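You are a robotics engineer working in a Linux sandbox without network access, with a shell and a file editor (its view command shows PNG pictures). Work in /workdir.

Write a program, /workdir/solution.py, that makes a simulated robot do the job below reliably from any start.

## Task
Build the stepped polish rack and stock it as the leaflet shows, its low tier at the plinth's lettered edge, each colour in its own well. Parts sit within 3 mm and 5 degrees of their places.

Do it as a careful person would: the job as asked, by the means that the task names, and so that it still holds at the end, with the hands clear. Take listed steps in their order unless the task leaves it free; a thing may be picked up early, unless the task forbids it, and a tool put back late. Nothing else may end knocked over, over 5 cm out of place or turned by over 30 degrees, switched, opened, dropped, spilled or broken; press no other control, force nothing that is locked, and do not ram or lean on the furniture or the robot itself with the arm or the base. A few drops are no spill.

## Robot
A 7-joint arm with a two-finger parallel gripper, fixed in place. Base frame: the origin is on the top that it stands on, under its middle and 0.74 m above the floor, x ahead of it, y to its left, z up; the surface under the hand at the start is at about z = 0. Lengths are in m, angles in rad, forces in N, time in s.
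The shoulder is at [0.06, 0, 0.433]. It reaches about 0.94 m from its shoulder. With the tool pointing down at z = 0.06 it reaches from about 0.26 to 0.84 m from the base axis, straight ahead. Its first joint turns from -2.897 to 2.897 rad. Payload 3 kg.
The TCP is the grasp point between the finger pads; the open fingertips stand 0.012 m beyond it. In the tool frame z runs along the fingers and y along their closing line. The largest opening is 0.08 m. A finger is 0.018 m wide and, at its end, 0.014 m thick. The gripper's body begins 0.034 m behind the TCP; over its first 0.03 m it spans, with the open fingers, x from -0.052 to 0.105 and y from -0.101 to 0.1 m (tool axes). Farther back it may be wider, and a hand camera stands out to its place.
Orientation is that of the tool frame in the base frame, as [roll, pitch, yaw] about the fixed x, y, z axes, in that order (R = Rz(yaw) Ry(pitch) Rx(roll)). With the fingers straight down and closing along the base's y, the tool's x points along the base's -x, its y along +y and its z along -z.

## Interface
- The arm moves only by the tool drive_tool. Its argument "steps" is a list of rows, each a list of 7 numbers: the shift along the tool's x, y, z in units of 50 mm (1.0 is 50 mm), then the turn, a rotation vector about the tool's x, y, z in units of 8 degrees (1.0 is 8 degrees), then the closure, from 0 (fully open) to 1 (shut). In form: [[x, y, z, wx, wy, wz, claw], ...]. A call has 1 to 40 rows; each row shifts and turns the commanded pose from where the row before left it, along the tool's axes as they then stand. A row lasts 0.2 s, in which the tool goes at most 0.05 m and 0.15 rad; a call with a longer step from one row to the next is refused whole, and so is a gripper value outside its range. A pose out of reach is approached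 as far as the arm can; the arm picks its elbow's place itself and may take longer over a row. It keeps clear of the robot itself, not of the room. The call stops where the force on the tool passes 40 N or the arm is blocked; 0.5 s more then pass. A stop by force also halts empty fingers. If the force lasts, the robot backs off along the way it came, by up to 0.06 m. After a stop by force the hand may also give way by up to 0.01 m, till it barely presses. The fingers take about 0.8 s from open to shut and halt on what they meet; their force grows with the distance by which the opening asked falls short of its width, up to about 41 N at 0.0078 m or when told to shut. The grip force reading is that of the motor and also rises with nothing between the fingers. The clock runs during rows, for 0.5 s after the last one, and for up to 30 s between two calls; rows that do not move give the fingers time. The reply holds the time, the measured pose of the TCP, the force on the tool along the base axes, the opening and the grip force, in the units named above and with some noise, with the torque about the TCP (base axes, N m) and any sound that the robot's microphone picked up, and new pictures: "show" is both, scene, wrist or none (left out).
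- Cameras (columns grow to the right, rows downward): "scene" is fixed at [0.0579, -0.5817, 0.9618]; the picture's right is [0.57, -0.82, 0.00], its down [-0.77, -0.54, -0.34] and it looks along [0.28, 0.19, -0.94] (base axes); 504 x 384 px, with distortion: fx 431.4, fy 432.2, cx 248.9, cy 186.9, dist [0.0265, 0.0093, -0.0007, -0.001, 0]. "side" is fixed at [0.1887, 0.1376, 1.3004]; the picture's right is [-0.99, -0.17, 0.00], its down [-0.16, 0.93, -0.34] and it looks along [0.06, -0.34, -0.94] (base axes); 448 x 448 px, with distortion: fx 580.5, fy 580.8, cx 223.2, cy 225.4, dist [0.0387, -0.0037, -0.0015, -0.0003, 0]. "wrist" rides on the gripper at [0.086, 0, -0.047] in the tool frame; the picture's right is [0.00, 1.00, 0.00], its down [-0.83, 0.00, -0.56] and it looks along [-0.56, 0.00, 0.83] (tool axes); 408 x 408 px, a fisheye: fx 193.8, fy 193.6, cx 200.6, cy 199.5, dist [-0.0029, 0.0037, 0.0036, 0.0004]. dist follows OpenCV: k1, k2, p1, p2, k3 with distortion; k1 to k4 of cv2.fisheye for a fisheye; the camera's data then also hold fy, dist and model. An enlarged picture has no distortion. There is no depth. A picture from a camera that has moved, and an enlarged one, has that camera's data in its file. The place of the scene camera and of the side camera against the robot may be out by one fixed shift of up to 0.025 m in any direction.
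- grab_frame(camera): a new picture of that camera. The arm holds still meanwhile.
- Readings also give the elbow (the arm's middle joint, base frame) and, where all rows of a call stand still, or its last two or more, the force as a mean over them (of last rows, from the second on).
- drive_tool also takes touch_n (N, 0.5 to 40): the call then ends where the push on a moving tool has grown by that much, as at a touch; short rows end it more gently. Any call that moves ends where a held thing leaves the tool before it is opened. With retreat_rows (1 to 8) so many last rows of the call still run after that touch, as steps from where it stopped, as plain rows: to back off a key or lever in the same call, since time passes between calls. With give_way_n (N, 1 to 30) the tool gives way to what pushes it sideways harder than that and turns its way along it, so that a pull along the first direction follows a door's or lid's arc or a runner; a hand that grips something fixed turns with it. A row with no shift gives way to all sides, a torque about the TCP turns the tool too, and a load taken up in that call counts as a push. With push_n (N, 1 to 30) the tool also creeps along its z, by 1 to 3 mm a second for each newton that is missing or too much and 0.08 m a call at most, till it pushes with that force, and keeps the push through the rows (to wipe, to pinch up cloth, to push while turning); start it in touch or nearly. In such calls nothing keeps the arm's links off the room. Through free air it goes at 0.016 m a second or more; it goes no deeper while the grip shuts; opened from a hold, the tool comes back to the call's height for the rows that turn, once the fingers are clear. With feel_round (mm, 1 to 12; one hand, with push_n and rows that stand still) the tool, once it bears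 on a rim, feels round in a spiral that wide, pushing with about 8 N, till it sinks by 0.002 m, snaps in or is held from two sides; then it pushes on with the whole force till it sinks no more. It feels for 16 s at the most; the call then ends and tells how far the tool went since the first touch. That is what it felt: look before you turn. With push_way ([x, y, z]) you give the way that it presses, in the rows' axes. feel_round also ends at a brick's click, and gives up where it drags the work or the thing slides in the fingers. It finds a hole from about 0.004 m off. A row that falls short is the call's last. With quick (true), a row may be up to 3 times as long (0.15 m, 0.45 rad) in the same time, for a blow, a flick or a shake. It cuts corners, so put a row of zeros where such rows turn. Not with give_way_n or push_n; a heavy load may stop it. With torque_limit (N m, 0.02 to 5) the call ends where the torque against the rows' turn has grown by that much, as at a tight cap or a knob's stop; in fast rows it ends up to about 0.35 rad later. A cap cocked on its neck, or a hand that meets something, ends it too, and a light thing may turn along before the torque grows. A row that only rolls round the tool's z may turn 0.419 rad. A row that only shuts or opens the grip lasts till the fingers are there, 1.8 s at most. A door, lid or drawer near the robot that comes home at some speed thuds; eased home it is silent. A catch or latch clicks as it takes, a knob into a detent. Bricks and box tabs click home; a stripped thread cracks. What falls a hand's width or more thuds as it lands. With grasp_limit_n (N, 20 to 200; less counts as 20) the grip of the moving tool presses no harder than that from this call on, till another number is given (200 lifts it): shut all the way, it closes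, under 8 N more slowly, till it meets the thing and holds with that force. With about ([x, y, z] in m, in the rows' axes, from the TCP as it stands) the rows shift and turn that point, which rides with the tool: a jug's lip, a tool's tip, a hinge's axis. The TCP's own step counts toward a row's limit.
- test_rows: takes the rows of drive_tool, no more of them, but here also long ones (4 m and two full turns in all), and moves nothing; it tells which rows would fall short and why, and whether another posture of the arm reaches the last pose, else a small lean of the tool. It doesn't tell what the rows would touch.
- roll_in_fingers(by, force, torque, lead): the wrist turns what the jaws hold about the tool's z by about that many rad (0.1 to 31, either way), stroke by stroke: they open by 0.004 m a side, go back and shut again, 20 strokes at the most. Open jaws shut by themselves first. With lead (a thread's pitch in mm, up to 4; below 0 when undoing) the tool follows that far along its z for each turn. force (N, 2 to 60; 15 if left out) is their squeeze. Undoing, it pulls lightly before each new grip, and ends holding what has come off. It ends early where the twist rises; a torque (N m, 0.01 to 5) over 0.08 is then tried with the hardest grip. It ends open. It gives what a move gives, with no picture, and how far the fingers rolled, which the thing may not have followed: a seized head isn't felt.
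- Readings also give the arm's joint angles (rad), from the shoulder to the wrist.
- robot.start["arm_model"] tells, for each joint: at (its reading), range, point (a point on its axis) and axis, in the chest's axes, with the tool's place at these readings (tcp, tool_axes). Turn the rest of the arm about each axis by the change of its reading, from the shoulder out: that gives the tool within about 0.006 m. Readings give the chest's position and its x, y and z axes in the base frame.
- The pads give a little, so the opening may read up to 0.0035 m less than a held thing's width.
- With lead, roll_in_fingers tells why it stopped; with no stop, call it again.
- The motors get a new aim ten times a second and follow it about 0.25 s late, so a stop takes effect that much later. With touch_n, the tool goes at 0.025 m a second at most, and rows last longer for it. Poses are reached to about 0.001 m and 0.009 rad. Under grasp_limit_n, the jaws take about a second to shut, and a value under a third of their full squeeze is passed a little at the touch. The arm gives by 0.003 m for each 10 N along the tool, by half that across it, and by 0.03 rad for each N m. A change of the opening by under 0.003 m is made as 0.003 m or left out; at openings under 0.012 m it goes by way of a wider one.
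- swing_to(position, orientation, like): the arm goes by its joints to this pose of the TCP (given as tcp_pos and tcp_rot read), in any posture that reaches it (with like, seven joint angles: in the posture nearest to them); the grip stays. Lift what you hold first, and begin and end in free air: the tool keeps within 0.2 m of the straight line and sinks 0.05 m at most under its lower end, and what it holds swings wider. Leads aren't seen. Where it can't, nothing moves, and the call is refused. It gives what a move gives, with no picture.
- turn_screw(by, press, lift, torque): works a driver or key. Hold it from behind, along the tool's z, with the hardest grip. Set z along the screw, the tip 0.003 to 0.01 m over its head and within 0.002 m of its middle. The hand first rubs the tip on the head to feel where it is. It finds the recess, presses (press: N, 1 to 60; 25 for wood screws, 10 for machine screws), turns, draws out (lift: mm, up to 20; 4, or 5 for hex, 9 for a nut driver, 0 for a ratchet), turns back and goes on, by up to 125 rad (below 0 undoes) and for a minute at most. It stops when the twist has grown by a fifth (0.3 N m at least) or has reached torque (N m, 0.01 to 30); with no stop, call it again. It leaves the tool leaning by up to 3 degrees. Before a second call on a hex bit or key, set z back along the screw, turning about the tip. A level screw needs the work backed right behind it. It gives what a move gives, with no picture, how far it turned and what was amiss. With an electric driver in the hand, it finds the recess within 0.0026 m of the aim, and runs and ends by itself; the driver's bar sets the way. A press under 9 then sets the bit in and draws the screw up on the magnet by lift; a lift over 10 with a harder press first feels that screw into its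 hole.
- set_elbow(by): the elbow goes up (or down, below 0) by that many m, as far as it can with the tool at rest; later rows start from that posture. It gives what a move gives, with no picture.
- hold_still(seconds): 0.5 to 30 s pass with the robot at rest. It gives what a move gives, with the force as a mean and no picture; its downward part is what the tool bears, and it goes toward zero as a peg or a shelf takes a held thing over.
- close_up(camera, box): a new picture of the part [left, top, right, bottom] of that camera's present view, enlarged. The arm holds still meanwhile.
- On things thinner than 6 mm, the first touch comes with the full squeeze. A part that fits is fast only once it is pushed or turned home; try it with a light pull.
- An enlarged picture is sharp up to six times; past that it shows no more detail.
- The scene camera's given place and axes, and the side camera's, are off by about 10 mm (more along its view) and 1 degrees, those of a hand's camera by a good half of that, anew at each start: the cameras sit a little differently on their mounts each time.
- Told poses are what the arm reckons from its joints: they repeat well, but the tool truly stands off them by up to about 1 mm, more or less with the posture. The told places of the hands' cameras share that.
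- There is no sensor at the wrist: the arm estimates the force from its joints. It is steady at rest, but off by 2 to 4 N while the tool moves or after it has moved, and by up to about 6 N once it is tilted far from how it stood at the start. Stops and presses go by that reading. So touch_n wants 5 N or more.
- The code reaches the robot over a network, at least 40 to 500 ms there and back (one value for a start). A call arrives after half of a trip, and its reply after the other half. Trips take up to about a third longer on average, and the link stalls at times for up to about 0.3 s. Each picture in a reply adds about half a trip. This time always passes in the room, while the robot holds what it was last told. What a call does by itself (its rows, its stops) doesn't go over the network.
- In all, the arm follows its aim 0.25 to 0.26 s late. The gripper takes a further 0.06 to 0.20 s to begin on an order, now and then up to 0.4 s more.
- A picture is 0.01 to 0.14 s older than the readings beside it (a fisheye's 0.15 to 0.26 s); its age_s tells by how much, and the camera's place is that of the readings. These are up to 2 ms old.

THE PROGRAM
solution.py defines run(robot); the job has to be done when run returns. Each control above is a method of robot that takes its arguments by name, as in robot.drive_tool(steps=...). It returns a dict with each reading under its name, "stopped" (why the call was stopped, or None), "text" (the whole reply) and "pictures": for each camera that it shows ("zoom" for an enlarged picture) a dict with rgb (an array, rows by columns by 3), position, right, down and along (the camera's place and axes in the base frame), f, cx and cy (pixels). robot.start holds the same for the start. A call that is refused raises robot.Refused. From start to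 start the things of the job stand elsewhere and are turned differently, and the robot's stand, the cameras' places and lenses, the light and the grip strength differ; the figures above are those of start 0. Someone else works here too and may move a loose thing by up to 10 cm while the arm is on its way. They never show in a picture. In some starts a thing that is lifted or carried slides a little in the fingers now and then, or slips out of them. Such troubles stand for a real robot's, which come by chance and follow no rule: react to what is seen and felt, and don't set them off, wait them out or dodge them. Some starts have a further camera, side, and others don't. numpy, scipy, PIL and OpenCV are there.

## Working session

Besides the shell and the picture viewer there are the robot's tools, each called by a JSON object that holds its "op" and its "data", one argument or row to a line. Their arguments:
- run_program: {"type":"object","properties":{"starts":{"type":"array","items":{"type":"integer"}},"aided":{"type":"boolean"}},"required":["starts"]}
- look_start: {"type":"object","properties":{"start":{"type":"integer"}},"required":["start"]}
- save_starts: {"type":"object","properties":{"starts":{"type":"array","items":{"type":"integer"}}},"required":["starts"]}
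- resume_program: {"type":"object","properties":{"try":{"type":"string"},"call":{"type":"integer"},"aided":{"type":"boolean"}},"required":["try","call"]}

Start 0 reads:
clock: 0.0
tcp_pos: [0.4613, -0.1511, 0.2646]
tcp_rot: [-3.141, 0.002, -3.14]
force: [0.0, 0.0, 0.0]
ft_torque: [0.0, 0.0, 0.0]
gripper_width: 0.08
gripper_force: 0.0
joint angles: [-0.326, -0.051, -0.035, 2.632, -0.003, 0.56, -0.36]
elbow: [0.1221, -0.0241, 0.7531]
chest position: [0.0002, 0.0001, 0.433]
chest axes: [[1.0, 0.0004, 0.0], [-0.0004, 1.0, 0.0], [0.0, 0.0, 1.0]]
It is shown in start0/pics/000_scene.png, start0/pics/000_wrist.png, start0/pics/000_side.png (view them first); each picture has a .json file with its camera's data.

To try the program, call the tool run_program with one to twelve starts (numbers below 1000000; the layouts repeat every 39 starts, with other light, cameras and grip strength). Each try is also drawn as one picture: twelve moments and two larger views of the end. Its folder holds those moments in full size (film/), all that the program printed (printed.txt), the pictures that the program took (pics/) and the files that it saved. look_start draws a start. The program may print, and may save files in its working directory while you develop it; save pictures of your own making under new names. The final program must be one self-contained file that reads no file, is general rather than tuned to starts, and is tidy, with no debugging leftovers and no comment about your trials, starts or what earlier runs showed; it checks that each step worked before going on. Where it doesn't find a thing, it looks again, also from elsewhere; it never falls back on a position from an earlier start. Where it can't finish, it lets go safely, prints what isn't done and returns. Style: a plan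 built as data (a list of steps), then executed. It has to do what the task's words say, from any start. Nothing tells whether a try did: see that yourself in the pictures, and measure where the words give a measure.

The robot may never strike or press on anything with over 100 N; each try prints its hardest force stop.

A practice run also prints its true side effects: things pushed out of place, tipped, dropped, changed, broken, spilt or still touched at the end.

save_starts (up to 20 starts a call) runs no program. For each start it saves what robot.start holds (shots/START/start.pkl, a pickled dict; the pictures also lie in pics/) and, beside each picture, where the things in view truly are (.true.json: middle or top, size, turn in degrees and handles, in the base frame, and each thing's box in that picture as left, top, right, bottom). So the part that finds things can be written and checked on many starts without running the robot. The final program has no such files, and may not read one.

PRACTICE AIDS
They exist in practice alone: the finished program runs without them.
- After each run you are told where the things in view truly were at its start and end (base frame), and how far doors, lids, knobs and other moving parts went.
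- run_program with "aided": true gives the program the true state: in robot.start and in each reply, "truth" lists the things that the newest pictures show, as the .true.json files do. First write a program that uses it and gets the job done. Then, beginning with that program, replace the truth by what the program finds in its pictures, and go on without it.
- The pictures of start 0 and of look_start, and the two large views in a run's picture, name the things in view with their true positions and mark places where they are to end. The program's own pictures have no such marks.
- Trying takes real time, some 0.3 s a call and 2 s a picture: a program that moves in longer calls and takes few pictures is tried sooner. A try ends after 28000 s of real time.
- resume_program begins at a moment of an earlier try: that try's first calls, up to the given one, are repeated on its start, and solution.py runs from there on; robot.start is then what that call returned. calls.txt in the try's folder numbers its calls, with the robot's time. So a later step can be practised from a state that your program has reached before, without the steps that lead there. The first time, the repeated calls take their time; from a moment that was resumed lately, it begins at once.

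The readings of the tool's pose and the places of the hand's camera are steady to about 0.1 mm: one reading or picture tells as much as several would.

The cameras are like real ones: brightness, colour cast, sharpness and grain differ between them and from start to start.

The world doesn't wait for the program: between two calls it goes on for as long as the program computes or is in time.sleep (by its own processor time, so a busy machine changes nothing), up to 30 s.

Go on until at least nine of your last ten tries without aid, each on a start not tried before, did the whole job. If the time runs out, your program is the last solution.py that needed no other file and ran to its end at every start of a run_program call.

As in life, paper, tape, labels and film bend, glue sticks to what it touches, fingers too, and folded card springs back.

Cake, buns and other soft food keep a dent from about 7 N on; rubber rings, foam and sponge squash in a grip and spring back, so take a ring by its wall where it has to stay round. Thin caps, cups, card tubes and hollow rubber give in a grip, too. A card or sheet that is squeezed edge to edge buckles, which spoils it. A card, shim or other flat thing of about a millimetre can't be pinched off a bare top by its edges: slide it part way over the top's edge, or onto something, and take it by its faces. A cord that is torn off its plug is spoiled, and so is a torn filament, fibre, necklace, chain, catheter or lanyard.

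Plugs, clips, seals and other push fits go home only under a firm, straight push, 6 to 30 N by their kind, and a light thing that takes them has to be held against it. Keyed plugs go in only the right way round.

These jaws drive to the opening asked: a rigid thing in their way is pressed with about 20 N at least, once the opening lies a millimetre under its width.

```bash
cd /workdir; ls -laR . | head -50; cat start0/pics/*.json; nproc; free -g
```

```text
.:
total 16
drwxr-xr-x  4 agent agent 4096 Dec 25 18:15 .
drwxr-xr-x 22 root  root  4096 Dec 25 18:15 ..
drwxr-xr-x  2 agent agent 4096 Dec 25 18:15 pics
drwxr-xr-x  3 agent agent 4096 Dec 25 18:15 start0

./pics:
total 8
drwxr-xr-x 2 agent agent 4096 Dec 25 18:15 .
drwxr-xr-x 4 agent agent 4096 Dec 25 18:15 ..

./start0:
total 12
drwxr-xr-x 3 agent agent 4096 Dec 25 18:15 .
drwxr-xr-x 4 agent agent 4096 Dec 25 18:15 ..
drwxr-xr-x 2 agent agent 4096 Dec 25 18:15 pics

./start0/pics:
total 836
drwxr-xr-x 2 agent agent   4096 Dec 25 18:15 .
drwxr-xr-x 3 agent agent   4096 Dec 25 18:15 ..
-rw-r--r-- 1 agent agent    276 Jan  1  1970 000_scene.json
-rw-r--r-- 1 agent agent 292053 Jan  1  1970 000_scene.png
-rw-r--r-- 1 agent agent    279 Jan  1  1970 000_side.json
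-rw-r--r-- 1 agent agent 302228 Jan  1  1970 000_side.png
-rw-r--r-- 1 agent agent    273 Jan  1  1970 000_wrist.json
-rw-r--r-- 1 agent agent 233658 Jan  1  1970 000_wrist.png
{"position": [0.0579, -0.5817, 0.9618], "right": [0.5713, -0.8207, 0.0], "down": [-0.7733, -0.5383, -0.3351], "along": [0.275, 0.1914, -0.9422], "f": 431.4, "cx": 248.9, "cy": 186.9, "fy": 432.2, "dist": [0.0265, 0.0093, -0.0007, -0.001, 0], "model": "radial", "age_s": 0.105}{"position": [0.1887, 0.1376, 1.3004], "right": [-0.9859, -0.1671, 0.0], "down": [-0.1569, 0.9259, -0.3435], "along": [0.0574, -0.3387, -0.9391], "f": 580.5, "cx": 223.2, "cy": 225.4, "fy": 580.8, "dist": [0.0387, -0.0037, -0.0015, -0.0003, 0], "model": "radial", "age_s": 0.091}{"position": [0.3754, -0.1514, 0.3121], "right": [0.0009, 1.0, -0.0022], "down": [0.8265, 0.0005, 0.5629], "along": [0.5629, -0.0023, -0.8266], "f": 193.8, "cx": 200.6, "cy": 199.5, "fy": 193.6, "dist": [-0.0029, 0.0037, 0.0036, 0.0004], "model": "fisheye", "age_s": 0.195}2
               total        used        free      shared  buff/cache   available
Mem:               3           0           3           0           0           3
Swap:              0           0           0
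```

View /workdir/start0/pics/000_scene.png

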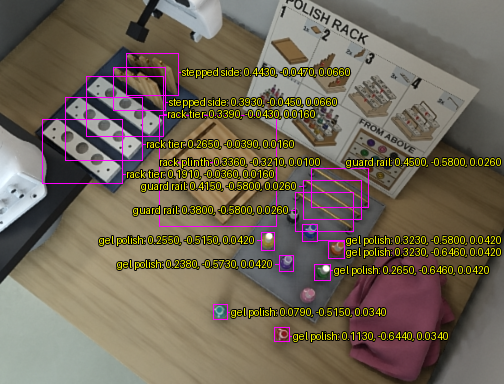

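View /workdir/start0/pics/000_wrist.png

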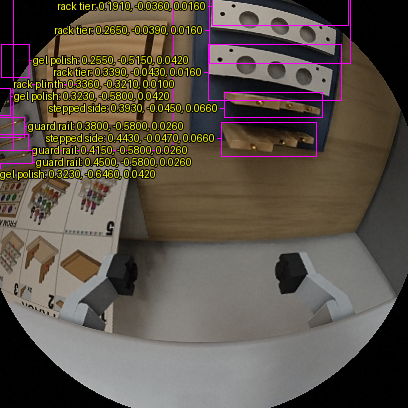

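View /workdir/start0/pics/000_side.png

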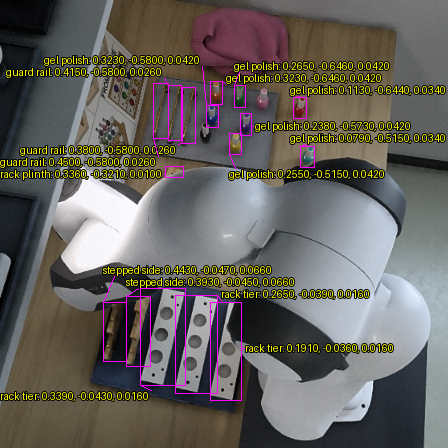

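{"op": "save_starts", "data": {
  "starts": [0,1,2,3,4,5,6,7,8,9,10,11,12,13,14,15,16,17,18,19]
}}

```text
shots/0: start.pkl, pics/000_scene.true.json, pics/000_wrist.true.json, pics/000_side.true.json
shots/1: start.pkl, pics/000_scene.true.json, pics/000_wrist.true.json, pics/000_side.true.json
shots/2: start.pkl, pics/000_scene.true.json, pics/000_wrist.true.json, pics/000_side.true.json
shots/3: start.pkl, pics/000_scene.true.json, pics/000_wrist.true.json, pics/000_side.true.json
shots/4: start.pkl, pics/000_scene.true.json, pics/000_wrist.true.json, pics/000_side.true.json
shots/5: start.pkl, pics/000_scene.true.json, pics/000_wrist.true.json, pics/000_side.true.json
shots/6: start.pkl, pics/000_scene.true.json, pics/000_wrist.true.json, pics/000_side.true.json
shots/7: start.pkl, pics/000_scene.true.json, pics/000_wrist.true.json
shots/8: start.pkl, pics/000_scene.true.json, pics/000_wrist.true.json, pics/000_side.true.json
shots/9: start.pkl, pics/000_scene.true.json, pics/000_wrist.true.json, pics/000_side.true.json
shots/10: start.pkl, pics/000_scene.true.json, pics/000_wrist.true.json, pics/000_side.true.json
shots/11: start.pkl, pics/000_scene.true.json, pics/000_wrist.true.json, pics/000_side.true.json
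shots/12: start.pkl, pics/000_scene.true.json, pics/000_wrist.true.json, pics/000_side.true.json
shots/13: start.pkl, pics/000_scene.true.json, pics/000_wrist.true.json, pics/000_side.true.json
shots/14: start.pkl, pics/000_scene.true.json, pics/000_wrist.true.json, pics/000_side.true.json
shots/15: start.pkl, pics/000_scene.true.json, pics/000_wrist.true.json, pics/000_side.true.json
shots/16: start.pkl, pics/000_scene.true.json, pics/000_wrist.true.json, pics/000_side.true.json
shots/17: start.pkl, pics/000_scene.true.json, pics/000_wrist.true.json, pics/000_side.true.json
shots/18: start.pkl, pics/000_scene.true.json, pics/000_wrist.true.json, pics/000_side.true.json
shots/19: start.pkl, pics/000_scene.true.json, pics/000_wrist.true.json
```

{"op": "save_starts", "data": {
  "starts": [20,21,22,23,24,25,26,27,28,29,30,31,32,33,34,35,36,37,38,39]
}}

```text
shots/20: start.pkl, pics/000_scene.true.json, pics/000_wrist.true.json
shots/21: start.pkl, pics/000_scene.true.json, pics/000_wrist.true.json, pics/000_side.true.json
shots/22: start.pkl, pics/000_scene.true.json, pics/000_wrist.true.json, pics/000_side.true.json
shots/23: start.pkl, pics/000_scene.true.json, pics/000_wrist.true.json, pics/000_side.true.json
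shots/24: start.pkl, pics/000_scene.true.json, pics/000_wrist.true.json, pics/000_side.true.json
shots/25: start.pkl, pics/000_scene.true.json, pics/000_wrist.true.json, pics/000_side.true.json
shots/26: start.pkl, pics/000_scene.true.json, pics/000_wrist.true.json, pics/000_side.true.json
shots/27: start.pkl, pics/000_scene.true.json, pics/000_wrist.true.json
shots/28: start.pkl, pics/000_scene.true.json, pics/000_wrist.true.json, pics/000_side.true.json
shots/29: start.pkl, pics/000_scene.true.json, pics/000_wrist.true.json, pics/000_side.true.json
shots/30: start.pkl, pics/000_scene.true.json, pics/000_wrist.true.json, pics/000_side.true.json
shots/31: start.pkl, pics/000_scene.true.json, pics/000_wrist.true.json, pics/000_side.true.json
shots/32: start.pkl, pics/000_scene.true.json, pics/000_wrist.true.json, pics/000_side.true.json
shots/33: start.pkl, pics/000_scene.true.json, pics/000_wrist.true.json, pics/000_side.true.json
shots/34: start.pkl, pics/000_scene.true.json, pics/000_wrist.true.json, pics/000_side.true.json
shots/35: start.pkl, pics/000_scene.true.json, pics/000_wrist.true.json, pics/000_side.true.json
shots/36: start.pkl, pics/000_scene.true.json, pics/000_wrist.true.json, pics/000_side.true.json
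shots/37: start.pkl, pics/000_scene.true.json, pics/000_wrist.true.json, pics/000_side.true.json
shots/38: start.pkl, pics/000_scene.true.json, pics/000_wrist.true.json
shots/39: start.pkl, pics/000_scene.true.json, pics/000_wrist.true.json, pics/000_side.true.json
```

```bash
cd /workdir; ls -R shots/0; cat shots/0/pics/000_scene.true.json; python3 -c "
import pickle
d=pickle.load(open('shots/0/start.pkl','rb'))
for k,v in d.items():
    if k=='pictures':
        for c,p in v.items(): print(c,{a:(b if a!='rgb' else b.shape) for a,b in p.items()})
    else: print(k,v)
"; python3 -c "import cv2,scipy,numpy,sys; print(cv2.__version__,scipy.__version__,numpy.__version__,sys.version)"; pip list 2>/dev/null
```

```text
shots/0:
pics
start.pkl

shots/0/pics:
000_scene.json
000_scene.png
000_scene.true.json
000_side.json
000_side.png
000_side.true.json
000_wrist.json
000_wrist.png
000_wrist.true.json
{"time_s": 0.0, "things": [{"name": "rack plinth", "centre": [0.336, -0.321, 0.01], "size": [0.212, 0.172, 0.019], "yaw": 80.0, "tilt": 0, "foot_top_z": [0.0, 0.019], "box": [159, 115, 276, 226]}, {"name": "stepped side", "centre": [0.393, -0.045, 0.066], "size": [0.01, 0.15, 0.116], "yaw": 178.0, "tilt": 0, "foot_top_z": [0.008, 0.124], "box": [113, 67, 165, 110]}, {"name": "stepped side", "centre": [0.443, -0.047, 0.066], "size": [0.01, 0.15, 0.116], "yaw": 178.0, "tilt": 0, "foot_top_z": [0.008, 0.124], "box": [126, 53, 178, 95]}, {"name": "rack tier", "centre": [0.191, -0.036, 0.016], "size": [0.2, 0.047, 0.015], "yaw": -92.0, "tilt": 0, "foot_top_z": [0.008, 0.023], "box": [42, 119, 122, 183]}, {"name": "guard rail", "centre": [0.38, -0.58, 0.026], "size": [0.145, 0.005, 0.037], "yaw": -90.0, "tilt": 0, "foot_top_z": [0.008, 0.045], "box": [295, 192, 353, 231]}, {"name": "gel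 polish", "centre": [0.113, -0.644, 0.034], "size": [0.028, 0.028, 0.068], "yaw": -50.0, "tilt": 0, "foot_top_z": [0.0, 0.068], "box": [274, 327, 289, 341]}, {"name": "gel polish", "centre": [0.323, -0.646, 0.042], "size": [0.028, 0.028, 0.068], "yaw": -90.0, "tilt": 0, "foot_top_z": [0.008, 0.076], "box": [328, 241, 344, 258]}, {"name": "gel polish", "centre": [0.255, -0.515, 0.042], "size": [0.028, 0.028, 0.068], "yaw": 93.0, "tilt": 0, "foot_top_z": [0.008, 0.076], "box": [261, 232, 274, 250]}, {"name": "rack tier", "centre": [0.265, -0.039, 0.016], "size": [0.2, 0.047, 0.015], "yaw": -92.0, "tilt": 0, "foot_top_z": [0.008, 0.023], "box": [65, 97, 142, 160]}, {"name": "guard rail", "centre": [0.415, -0.58, 0.026], "size": [0.145, 0.005, 0.037], "yaw": -90.0, "tilt": 0, "foot_top_z": [0.008, 0.045], "box": [303, 180, 361, 219]}, {"name": "gel polish", "centre": [0.265, -0.646, 0.042], "size": [0.028, 0.028, 0.068], "yaw": -90.0, "tilt": 0, "foot_top_z": [0.008, 0.076], "box": [314, 264, 330, 280]}, {"name": "gel polish", "centre": [0.079, -0.515, 0.034], "size": [0.028, 0.028, 0.068], "yaw": -29.0, "tilt": 0, "foot_top_z": [0.0, 0.068], "box": [213, 304, 227, 319]}, {"name": "gel polish", "centre": [0.323, -0.58, 0.042], "size": [0.028, 0.028, 0.068], "yaw": -90.0, "tilt": 0, "foot_top_z": [0.008, 0.076], "box": [302, 224, 317, 241]}, {"name": "rack tier", "centre": [0.339, -0.043, 0.016], "size": [0.2, 0.047, 0.015], "yaw": -92.0, "tilt": 0, "foot_top_z": [0.008, 0.023], "box": [86, 76, 163, 136]}, {"name": "guard rail", "centre": [0.45, -0.58, 0.026], "size": [0.145, 0.005, 0.037], "yaw": -90.0, "tilt": 0, "foot_top_z": [0.008, 0.045], "box": [311, 168, 368, 207]}, {"name": "gel polish", "centre": [0.238, -0.573, 0.042], "size": [0.028, 0.028, 0.068], "yaw": 47.0, "tilt":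 0, "foot_top_z": [0.008, 0.076], "box": [279, 255, 293, 271]}]}stopped None
text clock: 0.0
tcp_pos: [0.4613, -0.1511, 0.2646]
tcp_rot: [-3.141, 0.002, -3.14]
force: [0.0, 0.0, 0.0]
ft_torque: [0.0, 0.0, 0.0]
gripper_width: 0.08
gripper_force: 0.0
joint angles: [-0.326, -0.051, -0.035, 2.632, -0.003, 0.56, -0.36]
elbow: [0.1221, -0.0241, 0.7531]
chest position: [0.0002, 0.0001, 0.433]
chest axes: [[1.0, 0.0004, 0.0], [-0.0004, 1.0, 0.0], [0.0, 0.0, 1.0]]
clock 0.0
tcp_pos [0.4613, -0.1511, 0.2646]
tcp_rot [-3.141, 0.002, -3.14]
force [0.0, 0.0, 0.0]
ft_torque [0.0, 0.0, 0.0]
gripper_width 0.08
gripper_force 0.0
joint angles [-0.326, -0.051, -0.035, 2.632, -0.003, 0.56, -0.36]
elbow [0.1221, -0.0241, 0.7531]
chest position [0.0002, 0.0001, 0.433]
chest axes [[1.0, 0.0004, 0.0], [-0.0004, 1.0, 0.0], [0.0, 0.0, 1.0]]
scene {'position': array([ 0.0579, -0.5817,  0.9618]), 'right': array([ 0.5713, -0.8207,  0.    ]), 'down': array([-0.7733, -0.5383, -0.3351]), 'along': array([ 0.275 ,  0.1914, -0.9422]), 'f': 431.4, 'cx': 248.9, 'cy': 186.9, 'fy': 432.2, 'dist': array([ 0.0265,  0.0093, -0.0007, -0.001 ,  0.    ]), 'model': 'radial', 'age_s': 0.105, 'rgb': (384, 504, 3)}
wrist {'position': array([ 0.3754, -0.1514,  0.3121]), 'right': array([ 9.0e-04,  1.0e+00, -2.2e-03]), 'down': array([8.265e-01, 5.000e-04, 5.629e-01]), 'along': array([ 0.5629, -0.0023, -0.8266]), 'f': 193.8, 'cx': 200.6, 'cy': 199.5, 'fy': 193.6, 'dist': array([-0.0029,  0.0037,  0.0036,  0.0004]), 'model': 'fisheye', 'age_s': 0.195, 'rgb': (408, 408, 3)}
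side {'position': array([0.1887, 0.1376, 1.3004]), 'right': array([-0.9859, -0.1671,  0.    ]), 'down': array([-0.1569,  0.9259, -0.3435]), 'along': array([ 0.0574, -0.3387, -0.9391]), 'f': 580.5, 'cx': 223.2, 'cy': 225.4, 'fy': 580.8, 'dist': array([ 0.0387, -0.0037, -0.0015, -0.0003,  0.    ]), 'model': 'radial', 'age_s': 0.091, 'rgb': (448, 448, 3)}
arm_model {'at': [-0.32568, -0.05079, -0.0356, 2.63143, -0.00349, 0.55973, -0.35919], 'range': [[-2.86234, 2.86234], [-1.72788, 1.72788], [-2.86234, 2.86234], [0.10472, 3.03687], [-2.86234, 2.86234], [-0.57596, 3.12414], [-3.64774, 2.07694]], 'point': [[0.06, 0.0, 0.0], [0.06, 0.0, 0.0], [0.0448, 0.0051, 0.3156], [0.1219, -0.024, 0.3198], [0.3785, -0.1204, 0.0386], [0.3785, -0.1204, 0.0386], [0.4611, -0.1513, -0.0683]], 'axis': [[0.0, 0.0, 1.0], [0.3199, 0.9474, 0.0], [-0.0481, 0.0163, 0.9987], [0.3534, 0.9355, 0.0018], [0.4983, -0.1866, -0.8467], [0.3506, 0.9365, 0.0], [0.0012, -0.0005, -1.0]], 'slides': [False, False, False, False, False, False, False], 'tcp': [0.4612, -0.1514, -0.1683], 'tool_axes': [[-1.0, -0.0009, -0.0012], [-0.0009, 1.0, -0.0005], [0.0012, -0.0005, -1.0]]}
4.12.0 1.16.1 2.3.5 3.13.15 (main, Aug  5 2026, 12:25:43) [GCC 15.3.0]
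```

```bash
cd /workdir; mkdir -p dev view; cat > dev/mont.py <<'E'
import sys,cv2,numpy as np
def mont(files,out,cols,scale=1):
    ims=[cv2.imread(f) if isinstance(f,str) else f for f in files]
    h=max(i.shape[0] for i in ims); w=max(i.shape[1] for i in ims)
    rows=(len(ims)+cols-1)//cols
    M=np.zeros((rows*h,cols*w,3),np.uint8)
    for k,i in enumerate(ims):
        M[k//cols*h:k//cols*h+i.shape[0],k%cols*w:k%cols*w+i.shape[1]]=i
    if scale!=1: M=cv2.resize(M,None,fx=scale,fy=scale,interpolation=cv2.INTER_CUBIC if scale>1 else cv2.INTER_AREA)
    cv2.imwrite(out,M)
if __name__=='__main__':
    mont(sys.argv[4:],sys.argv[1],int(sys.argv[2]),float(sys.argv[3]))
E
python3 dev/mont.py view/a.png 4 1 $(for i in 0 1 2 3 4 5 6 7 8 9 10 11; do echo shots/$i/pics/000_scene.png; done)
cat > solution.py <<'E'
def run(robot):
    r = robot.close_up(camera="scene", box=[245, 0, 480, 200])
    print(r["text"])
    for k,p in r["pictures"].items(): print(k,{a:(b if a!='rgb' else b.shape) for a,b in p.items()})
    for box in ([260,0,360,90],[330,20,430,110],[380,60,470,140],[270,70,360,160],[340,110,430,200],[150,110,280,230],[100,40,190,120],[40,70,170,190],[280,160,380,240],[200,210,360,350]):
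        r = robot.close_up(camera="scene", box=box)
        print(r["clock"])
E
```

```text
(no output)
```

View /workdir/view/a.png

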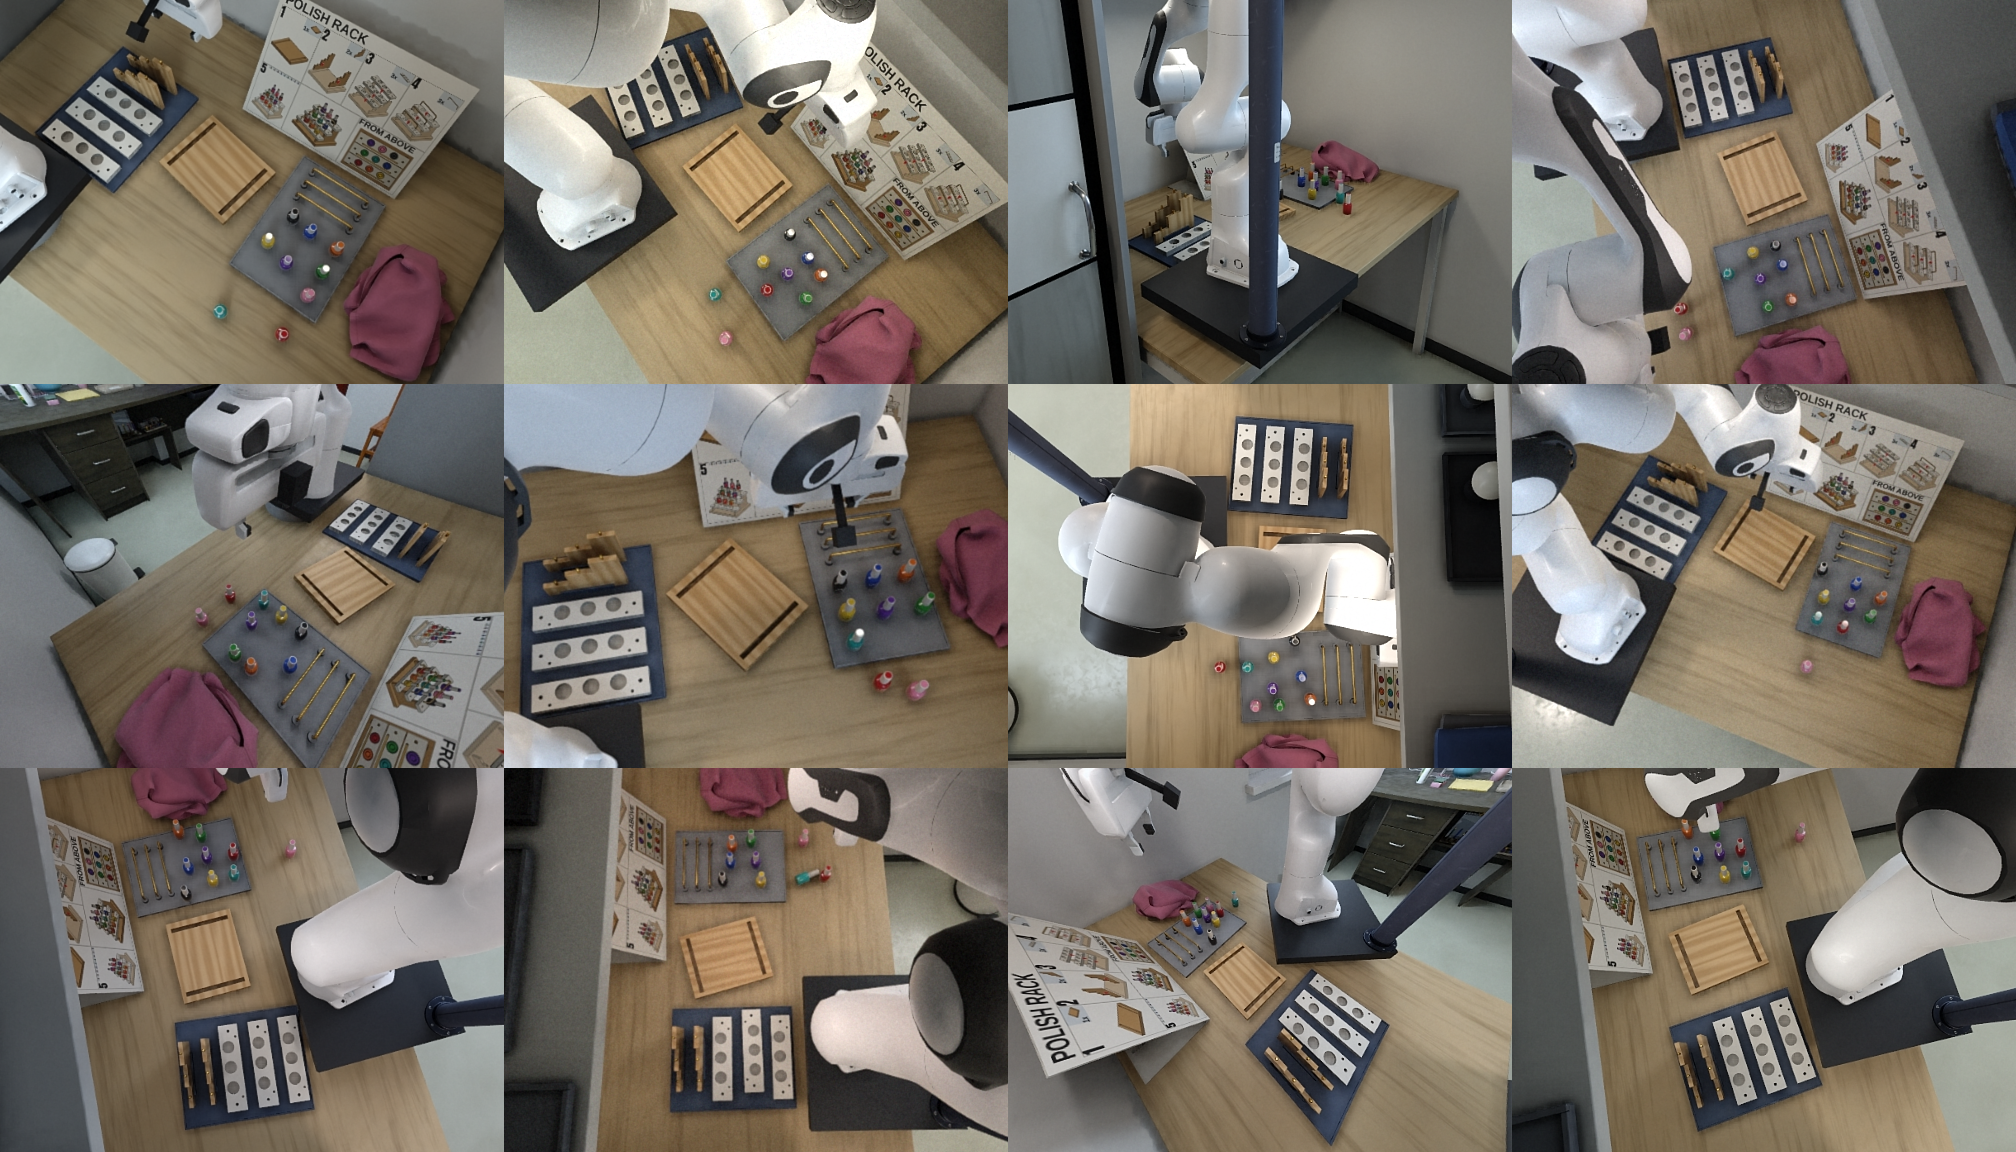

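{"op": "run_program", "data": {
  "starts": [0]
}}

```text
start 0: the program crashed; ended at 1 s after 2 calls; force stops 0; side effects: none; picture: runs/003_start0/film.png
truly, at the start (base frame, m): rack plinth middle [0.336, -0.321, 0.01], turned 80.0 degrees; stepped side middle [0.393, -0.045, 0.066], turned 178.0 degrees; stepped side middle [0.443, -0.047, 0.066], turned 178.0 degrees; rack tier middle [0.191, -0.036, 0.016], turned -92.0 degrees; guard rail middle [0.38, -0.58, 0.026], turned -90.0 degrees; gel polish middle [0.113, -0.644, 0.034], turned -50.0 degrees; gel polish middle [0.323, -0.646, 0.042], turned -90.0 degrees; gel polish middle [0.255, -0.515, 0.042], turned 93.0 degrees; rack tier middle [0.265, -0.039, 0.016], turned -92.0 degrees; guard rail middle [0.415, -0.58, 0.026], turned -90.0 degrees; gel polish middle [0.265, -0.646, 0.042], turned -90.0 degrees; gel polish middle [0.079, -0.515, 0.034], turned -29.0 degrees; gel polish middle [0.323, -0.58, 0.042], turned -90.0 degrees; rack tier middle [0.339, -0.043, 0.016], turned -92.0 degrees; guard rail middle [0.45, -0.58, 0.026], turned -90.0 degrees; gel polish middle [0.238, -0.573, 0.042], turned 47.0 degrees
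truly, at the end (base frame, m): rack plinth middle [0.336, -0.321, 0.01], turned 80.0 degrees; stepped side middle [0.393, -0.045, 0.066], turned 178.0 degrees; stepped side middle [0.443, -0.047, 0.066], turned 178.0 degrees; rack tier middle [0.191, -0.036, 0.016], turned -92.0 degrees; guard rail middle [0.38, -0.58, 0.026], turned -90.0 degrees; gel polish middle [0.113, -0.644, 0.034], turned -50.0 degrees; gel polish middle [0.323, -0.646, 0.042], turned -90.0 degrees; gel polish middle [0.255, -0.515, 0.042], turned 93.0 degrees; rack tier middle [0.265, -0.039, 0.016], turned -92.0 degrees; guard rail middle [0.415, -0.58, 0.026], turned -90.0 degrees; gel polish middle [0.265, -0.646, 0.042], turned -90.0 degrees; gel polish middle [0.079, -0.515, 0.034], turned -29.0 degrees; gel polish middle [0.323, -0.58, 0.042], turned -90.0 degrees; rack tier middle [0.339, -0.043, 0.016], turned -92.0 degrees; guard rail middle [0.45, -0.58, 0.026], turned -90.0 degrees; gel polish middle [0.238, -0.573, 0.042], turned 47.0 degrees
1.93 times; it has an f, cx and cy of its own
zoom {'position': array([ 0.0579, -0.5817,  0.9618]), 'right': array([ 0.5713, -0.8207,  0.    ]), 'down': array([-0.7733, -0.5383, -0.3351]), 'along': array([ 0.275 ,  0.1914, -0.9422]), 'f': 832.1, 'cx': 34.3, 'cy': 357.5, 'age_s': 0.082, 'rgb': (383, 504, 3)}
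Traceback (most recent call last):
  File "solution.py", line 7, in run
    print(r["clock"])
          ~^^^^^^^^^
KeyError: 'clock'
```

{"op": "run_program", "data": {
  "starts": [0]
}}

```text
start 0: the program ran to its end; ended at 4 s after 11 calls; force stops 0; side effects: none; picture: runs/004_start0/film.png
truly, at the start (base frame, m): rack plinth middle [0.336, -0.321, 0.01], turned 80.0 degrees; stepped side middle [0.393, -0.045, 0.066], turned 178.0 degrees; stepped side middle [0.443, -0.047, 0.066], turned 178.0 degrees; rack tier middle [0.191, -0.036, 0.016], turned -92.0 degrees; guard rail middle [0.38, -0.58, 0.026], turned -90.0 degrees; gel polish middle [0.113, -0.644, 0.034], turned -50.0 degrees; gel polish middle [0.323, -0.646, 0.042], turned -90.0 degrees; gel polish middle [0.255, -0.515, 0.042], turned 93.0 degrees; rack tier middle [0.265, -0.039, 0.016], turned -92.0 degrees; guard rail middle [0.415, -0.58, 0.026], turned -90.0 degrees; gel polish middle [0.265, -0.646, 0.042], turned -90.0 degrees; gel polish middle [0.079, -0.515, 0.034], turned -29.0 degrees; gel polish middle [0.323, -0.58, 0.042], turned -90.0 degrees; rack tier middle [0.339, -0.043, 0.016], turned -92.0 degrees; guard rail middle [0.45, -0.58, 0.026], turned -90.0 degrees; gel polish middle [0.238, -0.573, 0.042], turned 47.0 degrees
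truly, at the end (base frame, m): rack plinth middle [0.336, -0.321, 0.01], turned 80.0 degrees; stepped side middle [0.393, -0.045, 0.066], turned 178.0 degrees; stepped side middle [0.443, -0.047, 0.066], turned 178.0 degrees; rack tier middle [0.191, -0.036, 0.016], turned -92.0 degrees; guard rail middle [0.38, -0.58, 0.026], turned -90.0 degrees; gel polish middle [0.113, -0.644, 0.034], turned -50.0 degrees; gel polish middle [0.323, -0.646, 0.042], turned -90.0 degrees; gel polish middle [0.255, -0.515, 0.042], turned 93.0 degrees; rack tier middle [0.265, -0.039, 0.016], turned -92.0 degrees; guard rail middle [0.415, -0.58, 0.026], turned -90.0 degrees; gel polish middle [0.265, -0.646, 0.042], turned -90.0 degrees; gel polish middle [0.079, -0.515, 0.034], turned -29.0 degrees; gel polish middle [0.323, -0.58, 0.042], turned -90.0 degrees; rack tier middle [0.339, -0.043, 0.016], turned -92.0 degrees; guard rail middle [0.45, -0.58, 0.026], turned -90.0 degrees; gel polish middle [0.238, -0.573, 0.042], turned 47.0 degrees
1.93 times; it has an f, cx and cy of its own
```

```bash
cd /workdir; ls runs/004_start0 runs/004_start0/pics; python3 dev/mont.py view/a.png 3 1.3 $(ls runs/004_start0/pics/*zoom.png | head -6);  python3 dev/mont.py view/b.png 3 1.3 $(ls runs/004_start0/pics/*zoom.png | tail -5)
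```

```text
runs/004_start0:
calls.txt
film
film.png
pics
printed.txt
solution.py

runs/004_start0/pics:
000_scene.json
000_scene.png
000_side.json
000_side.png
000_wrist.json
000_wrist.png
001_zoom.json
001_zoom.png
002_zoom.json
002_zoom.png
003_zoom.json
003_zoom.png
004_zoom.json
004_zoom.png
005_zoom.json
005_zoom.png
006_zoom.json
006_zoom.png
007_zoom.json
007_zoom.png
008_zoom.json
008_zoom.png
009_zoom.json
009_zoom.png
010_zoom.json
010_zoom.png
011_zoom.json
011_zoom.png
```

View /workdir/view/a.png

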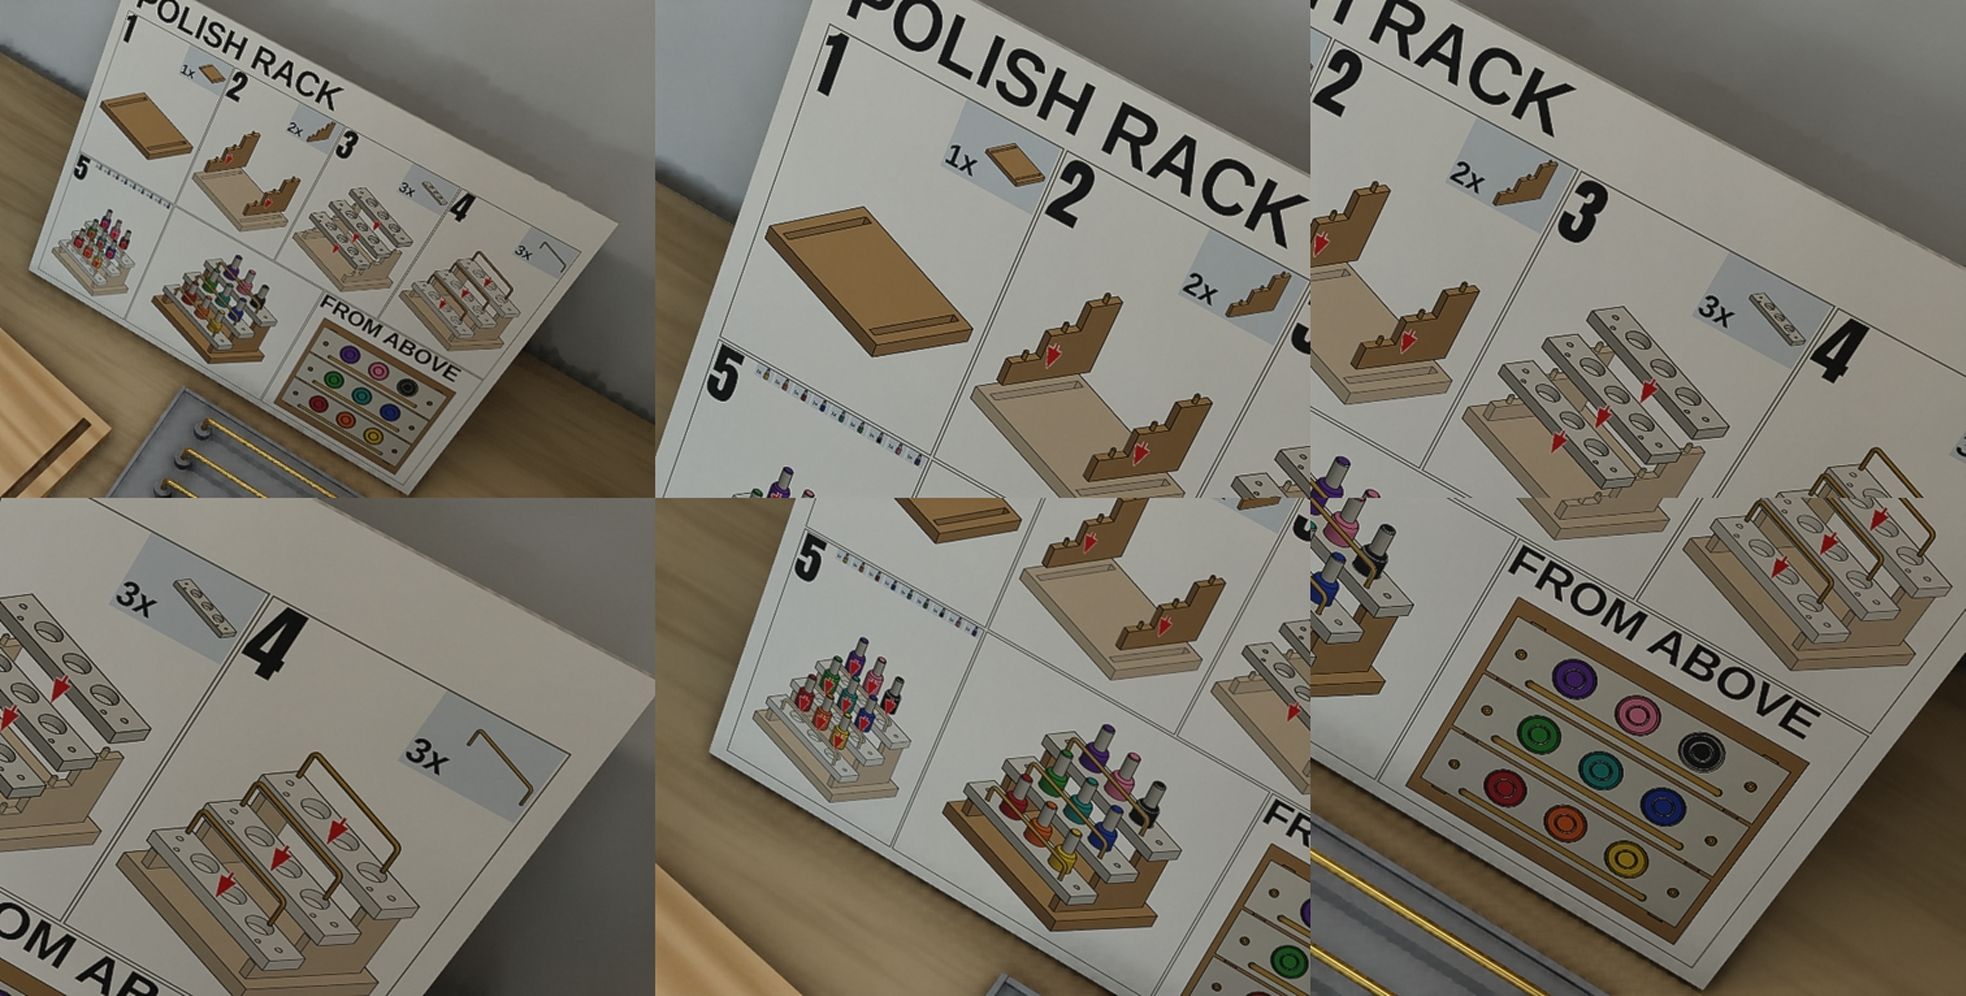

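View /workdir/view/b.png

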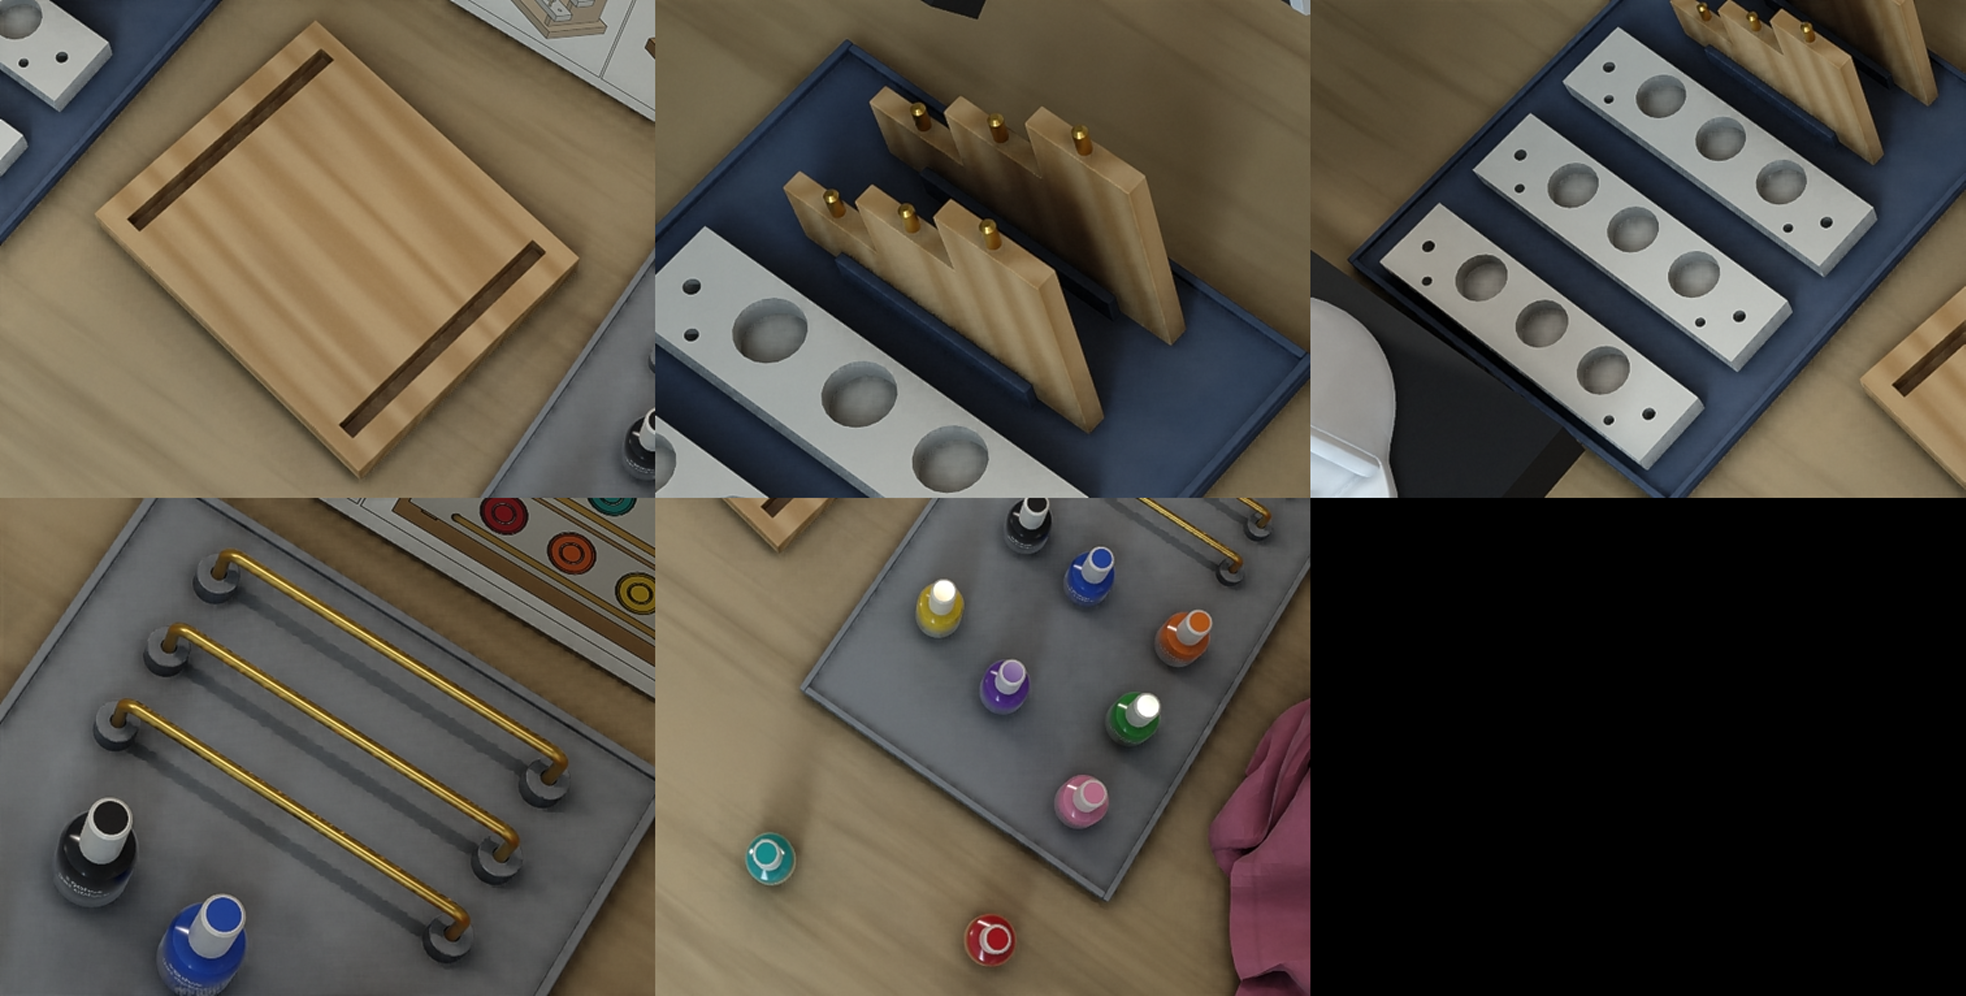

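View /workdir/runs/004_start0/film.png

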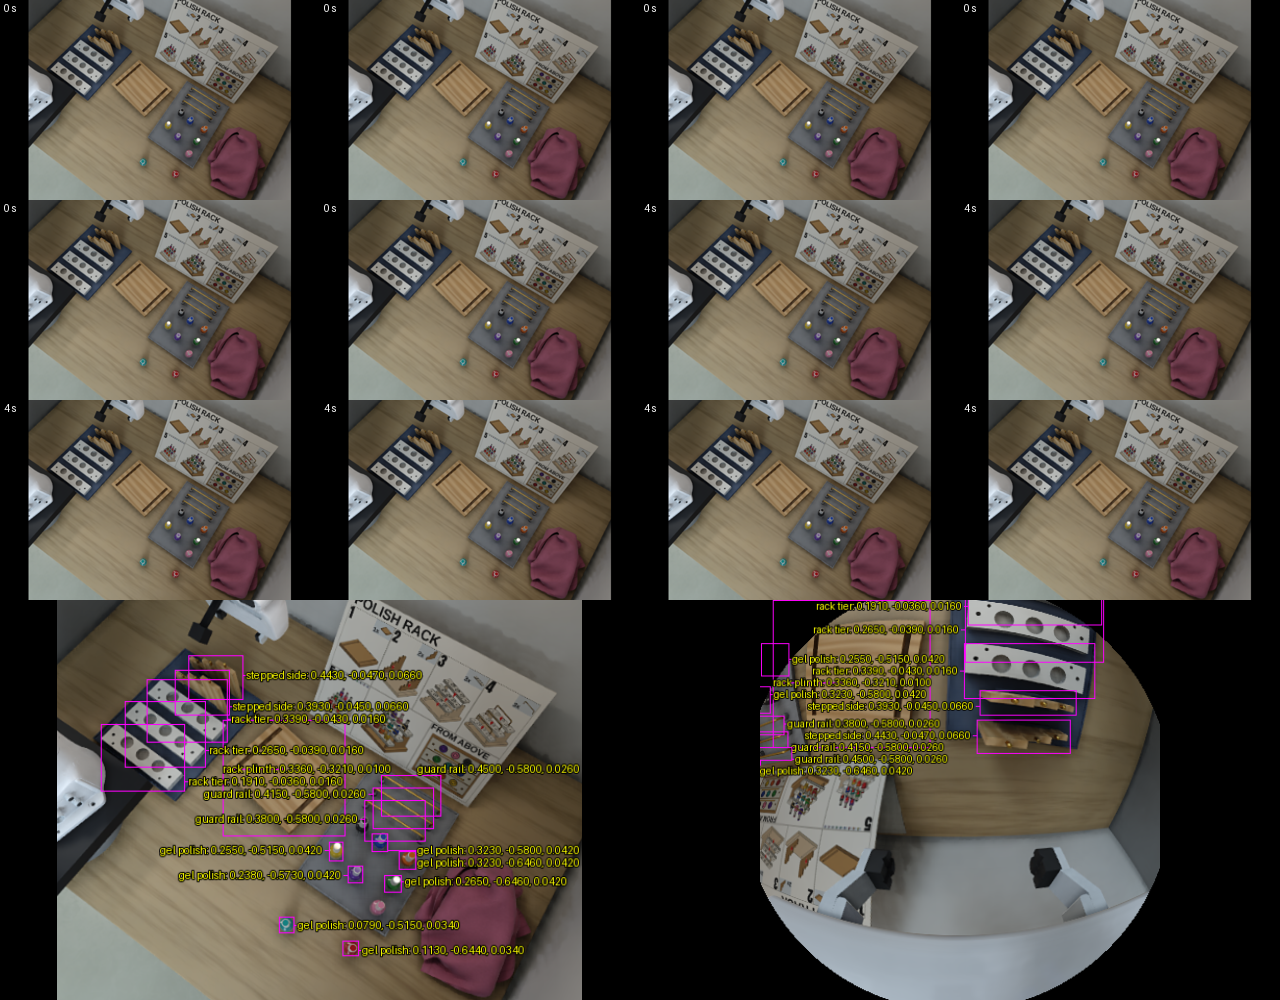

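```bash
cd /workdir; python3 dev/mont.py view/a.png 4 1 $(for i in 12 13 14 15 16 17 18 19 20 21 22 23; do echo shots/$i/pics/000_scene.png; done); python3 dev/mont.py view/b.png 4 1 $(for i in 24 25 26 27 28 29 30 31 32 33 34 35 36 37 38 39; do echo shots/$i/pics/000_scene.png; done); python3 dev/mont.py view/c.png 5 1 $(for i in $(seq 0 19); do echo shots/$i/pics/000_wrist.png; done)
```

```text
(no output)
```

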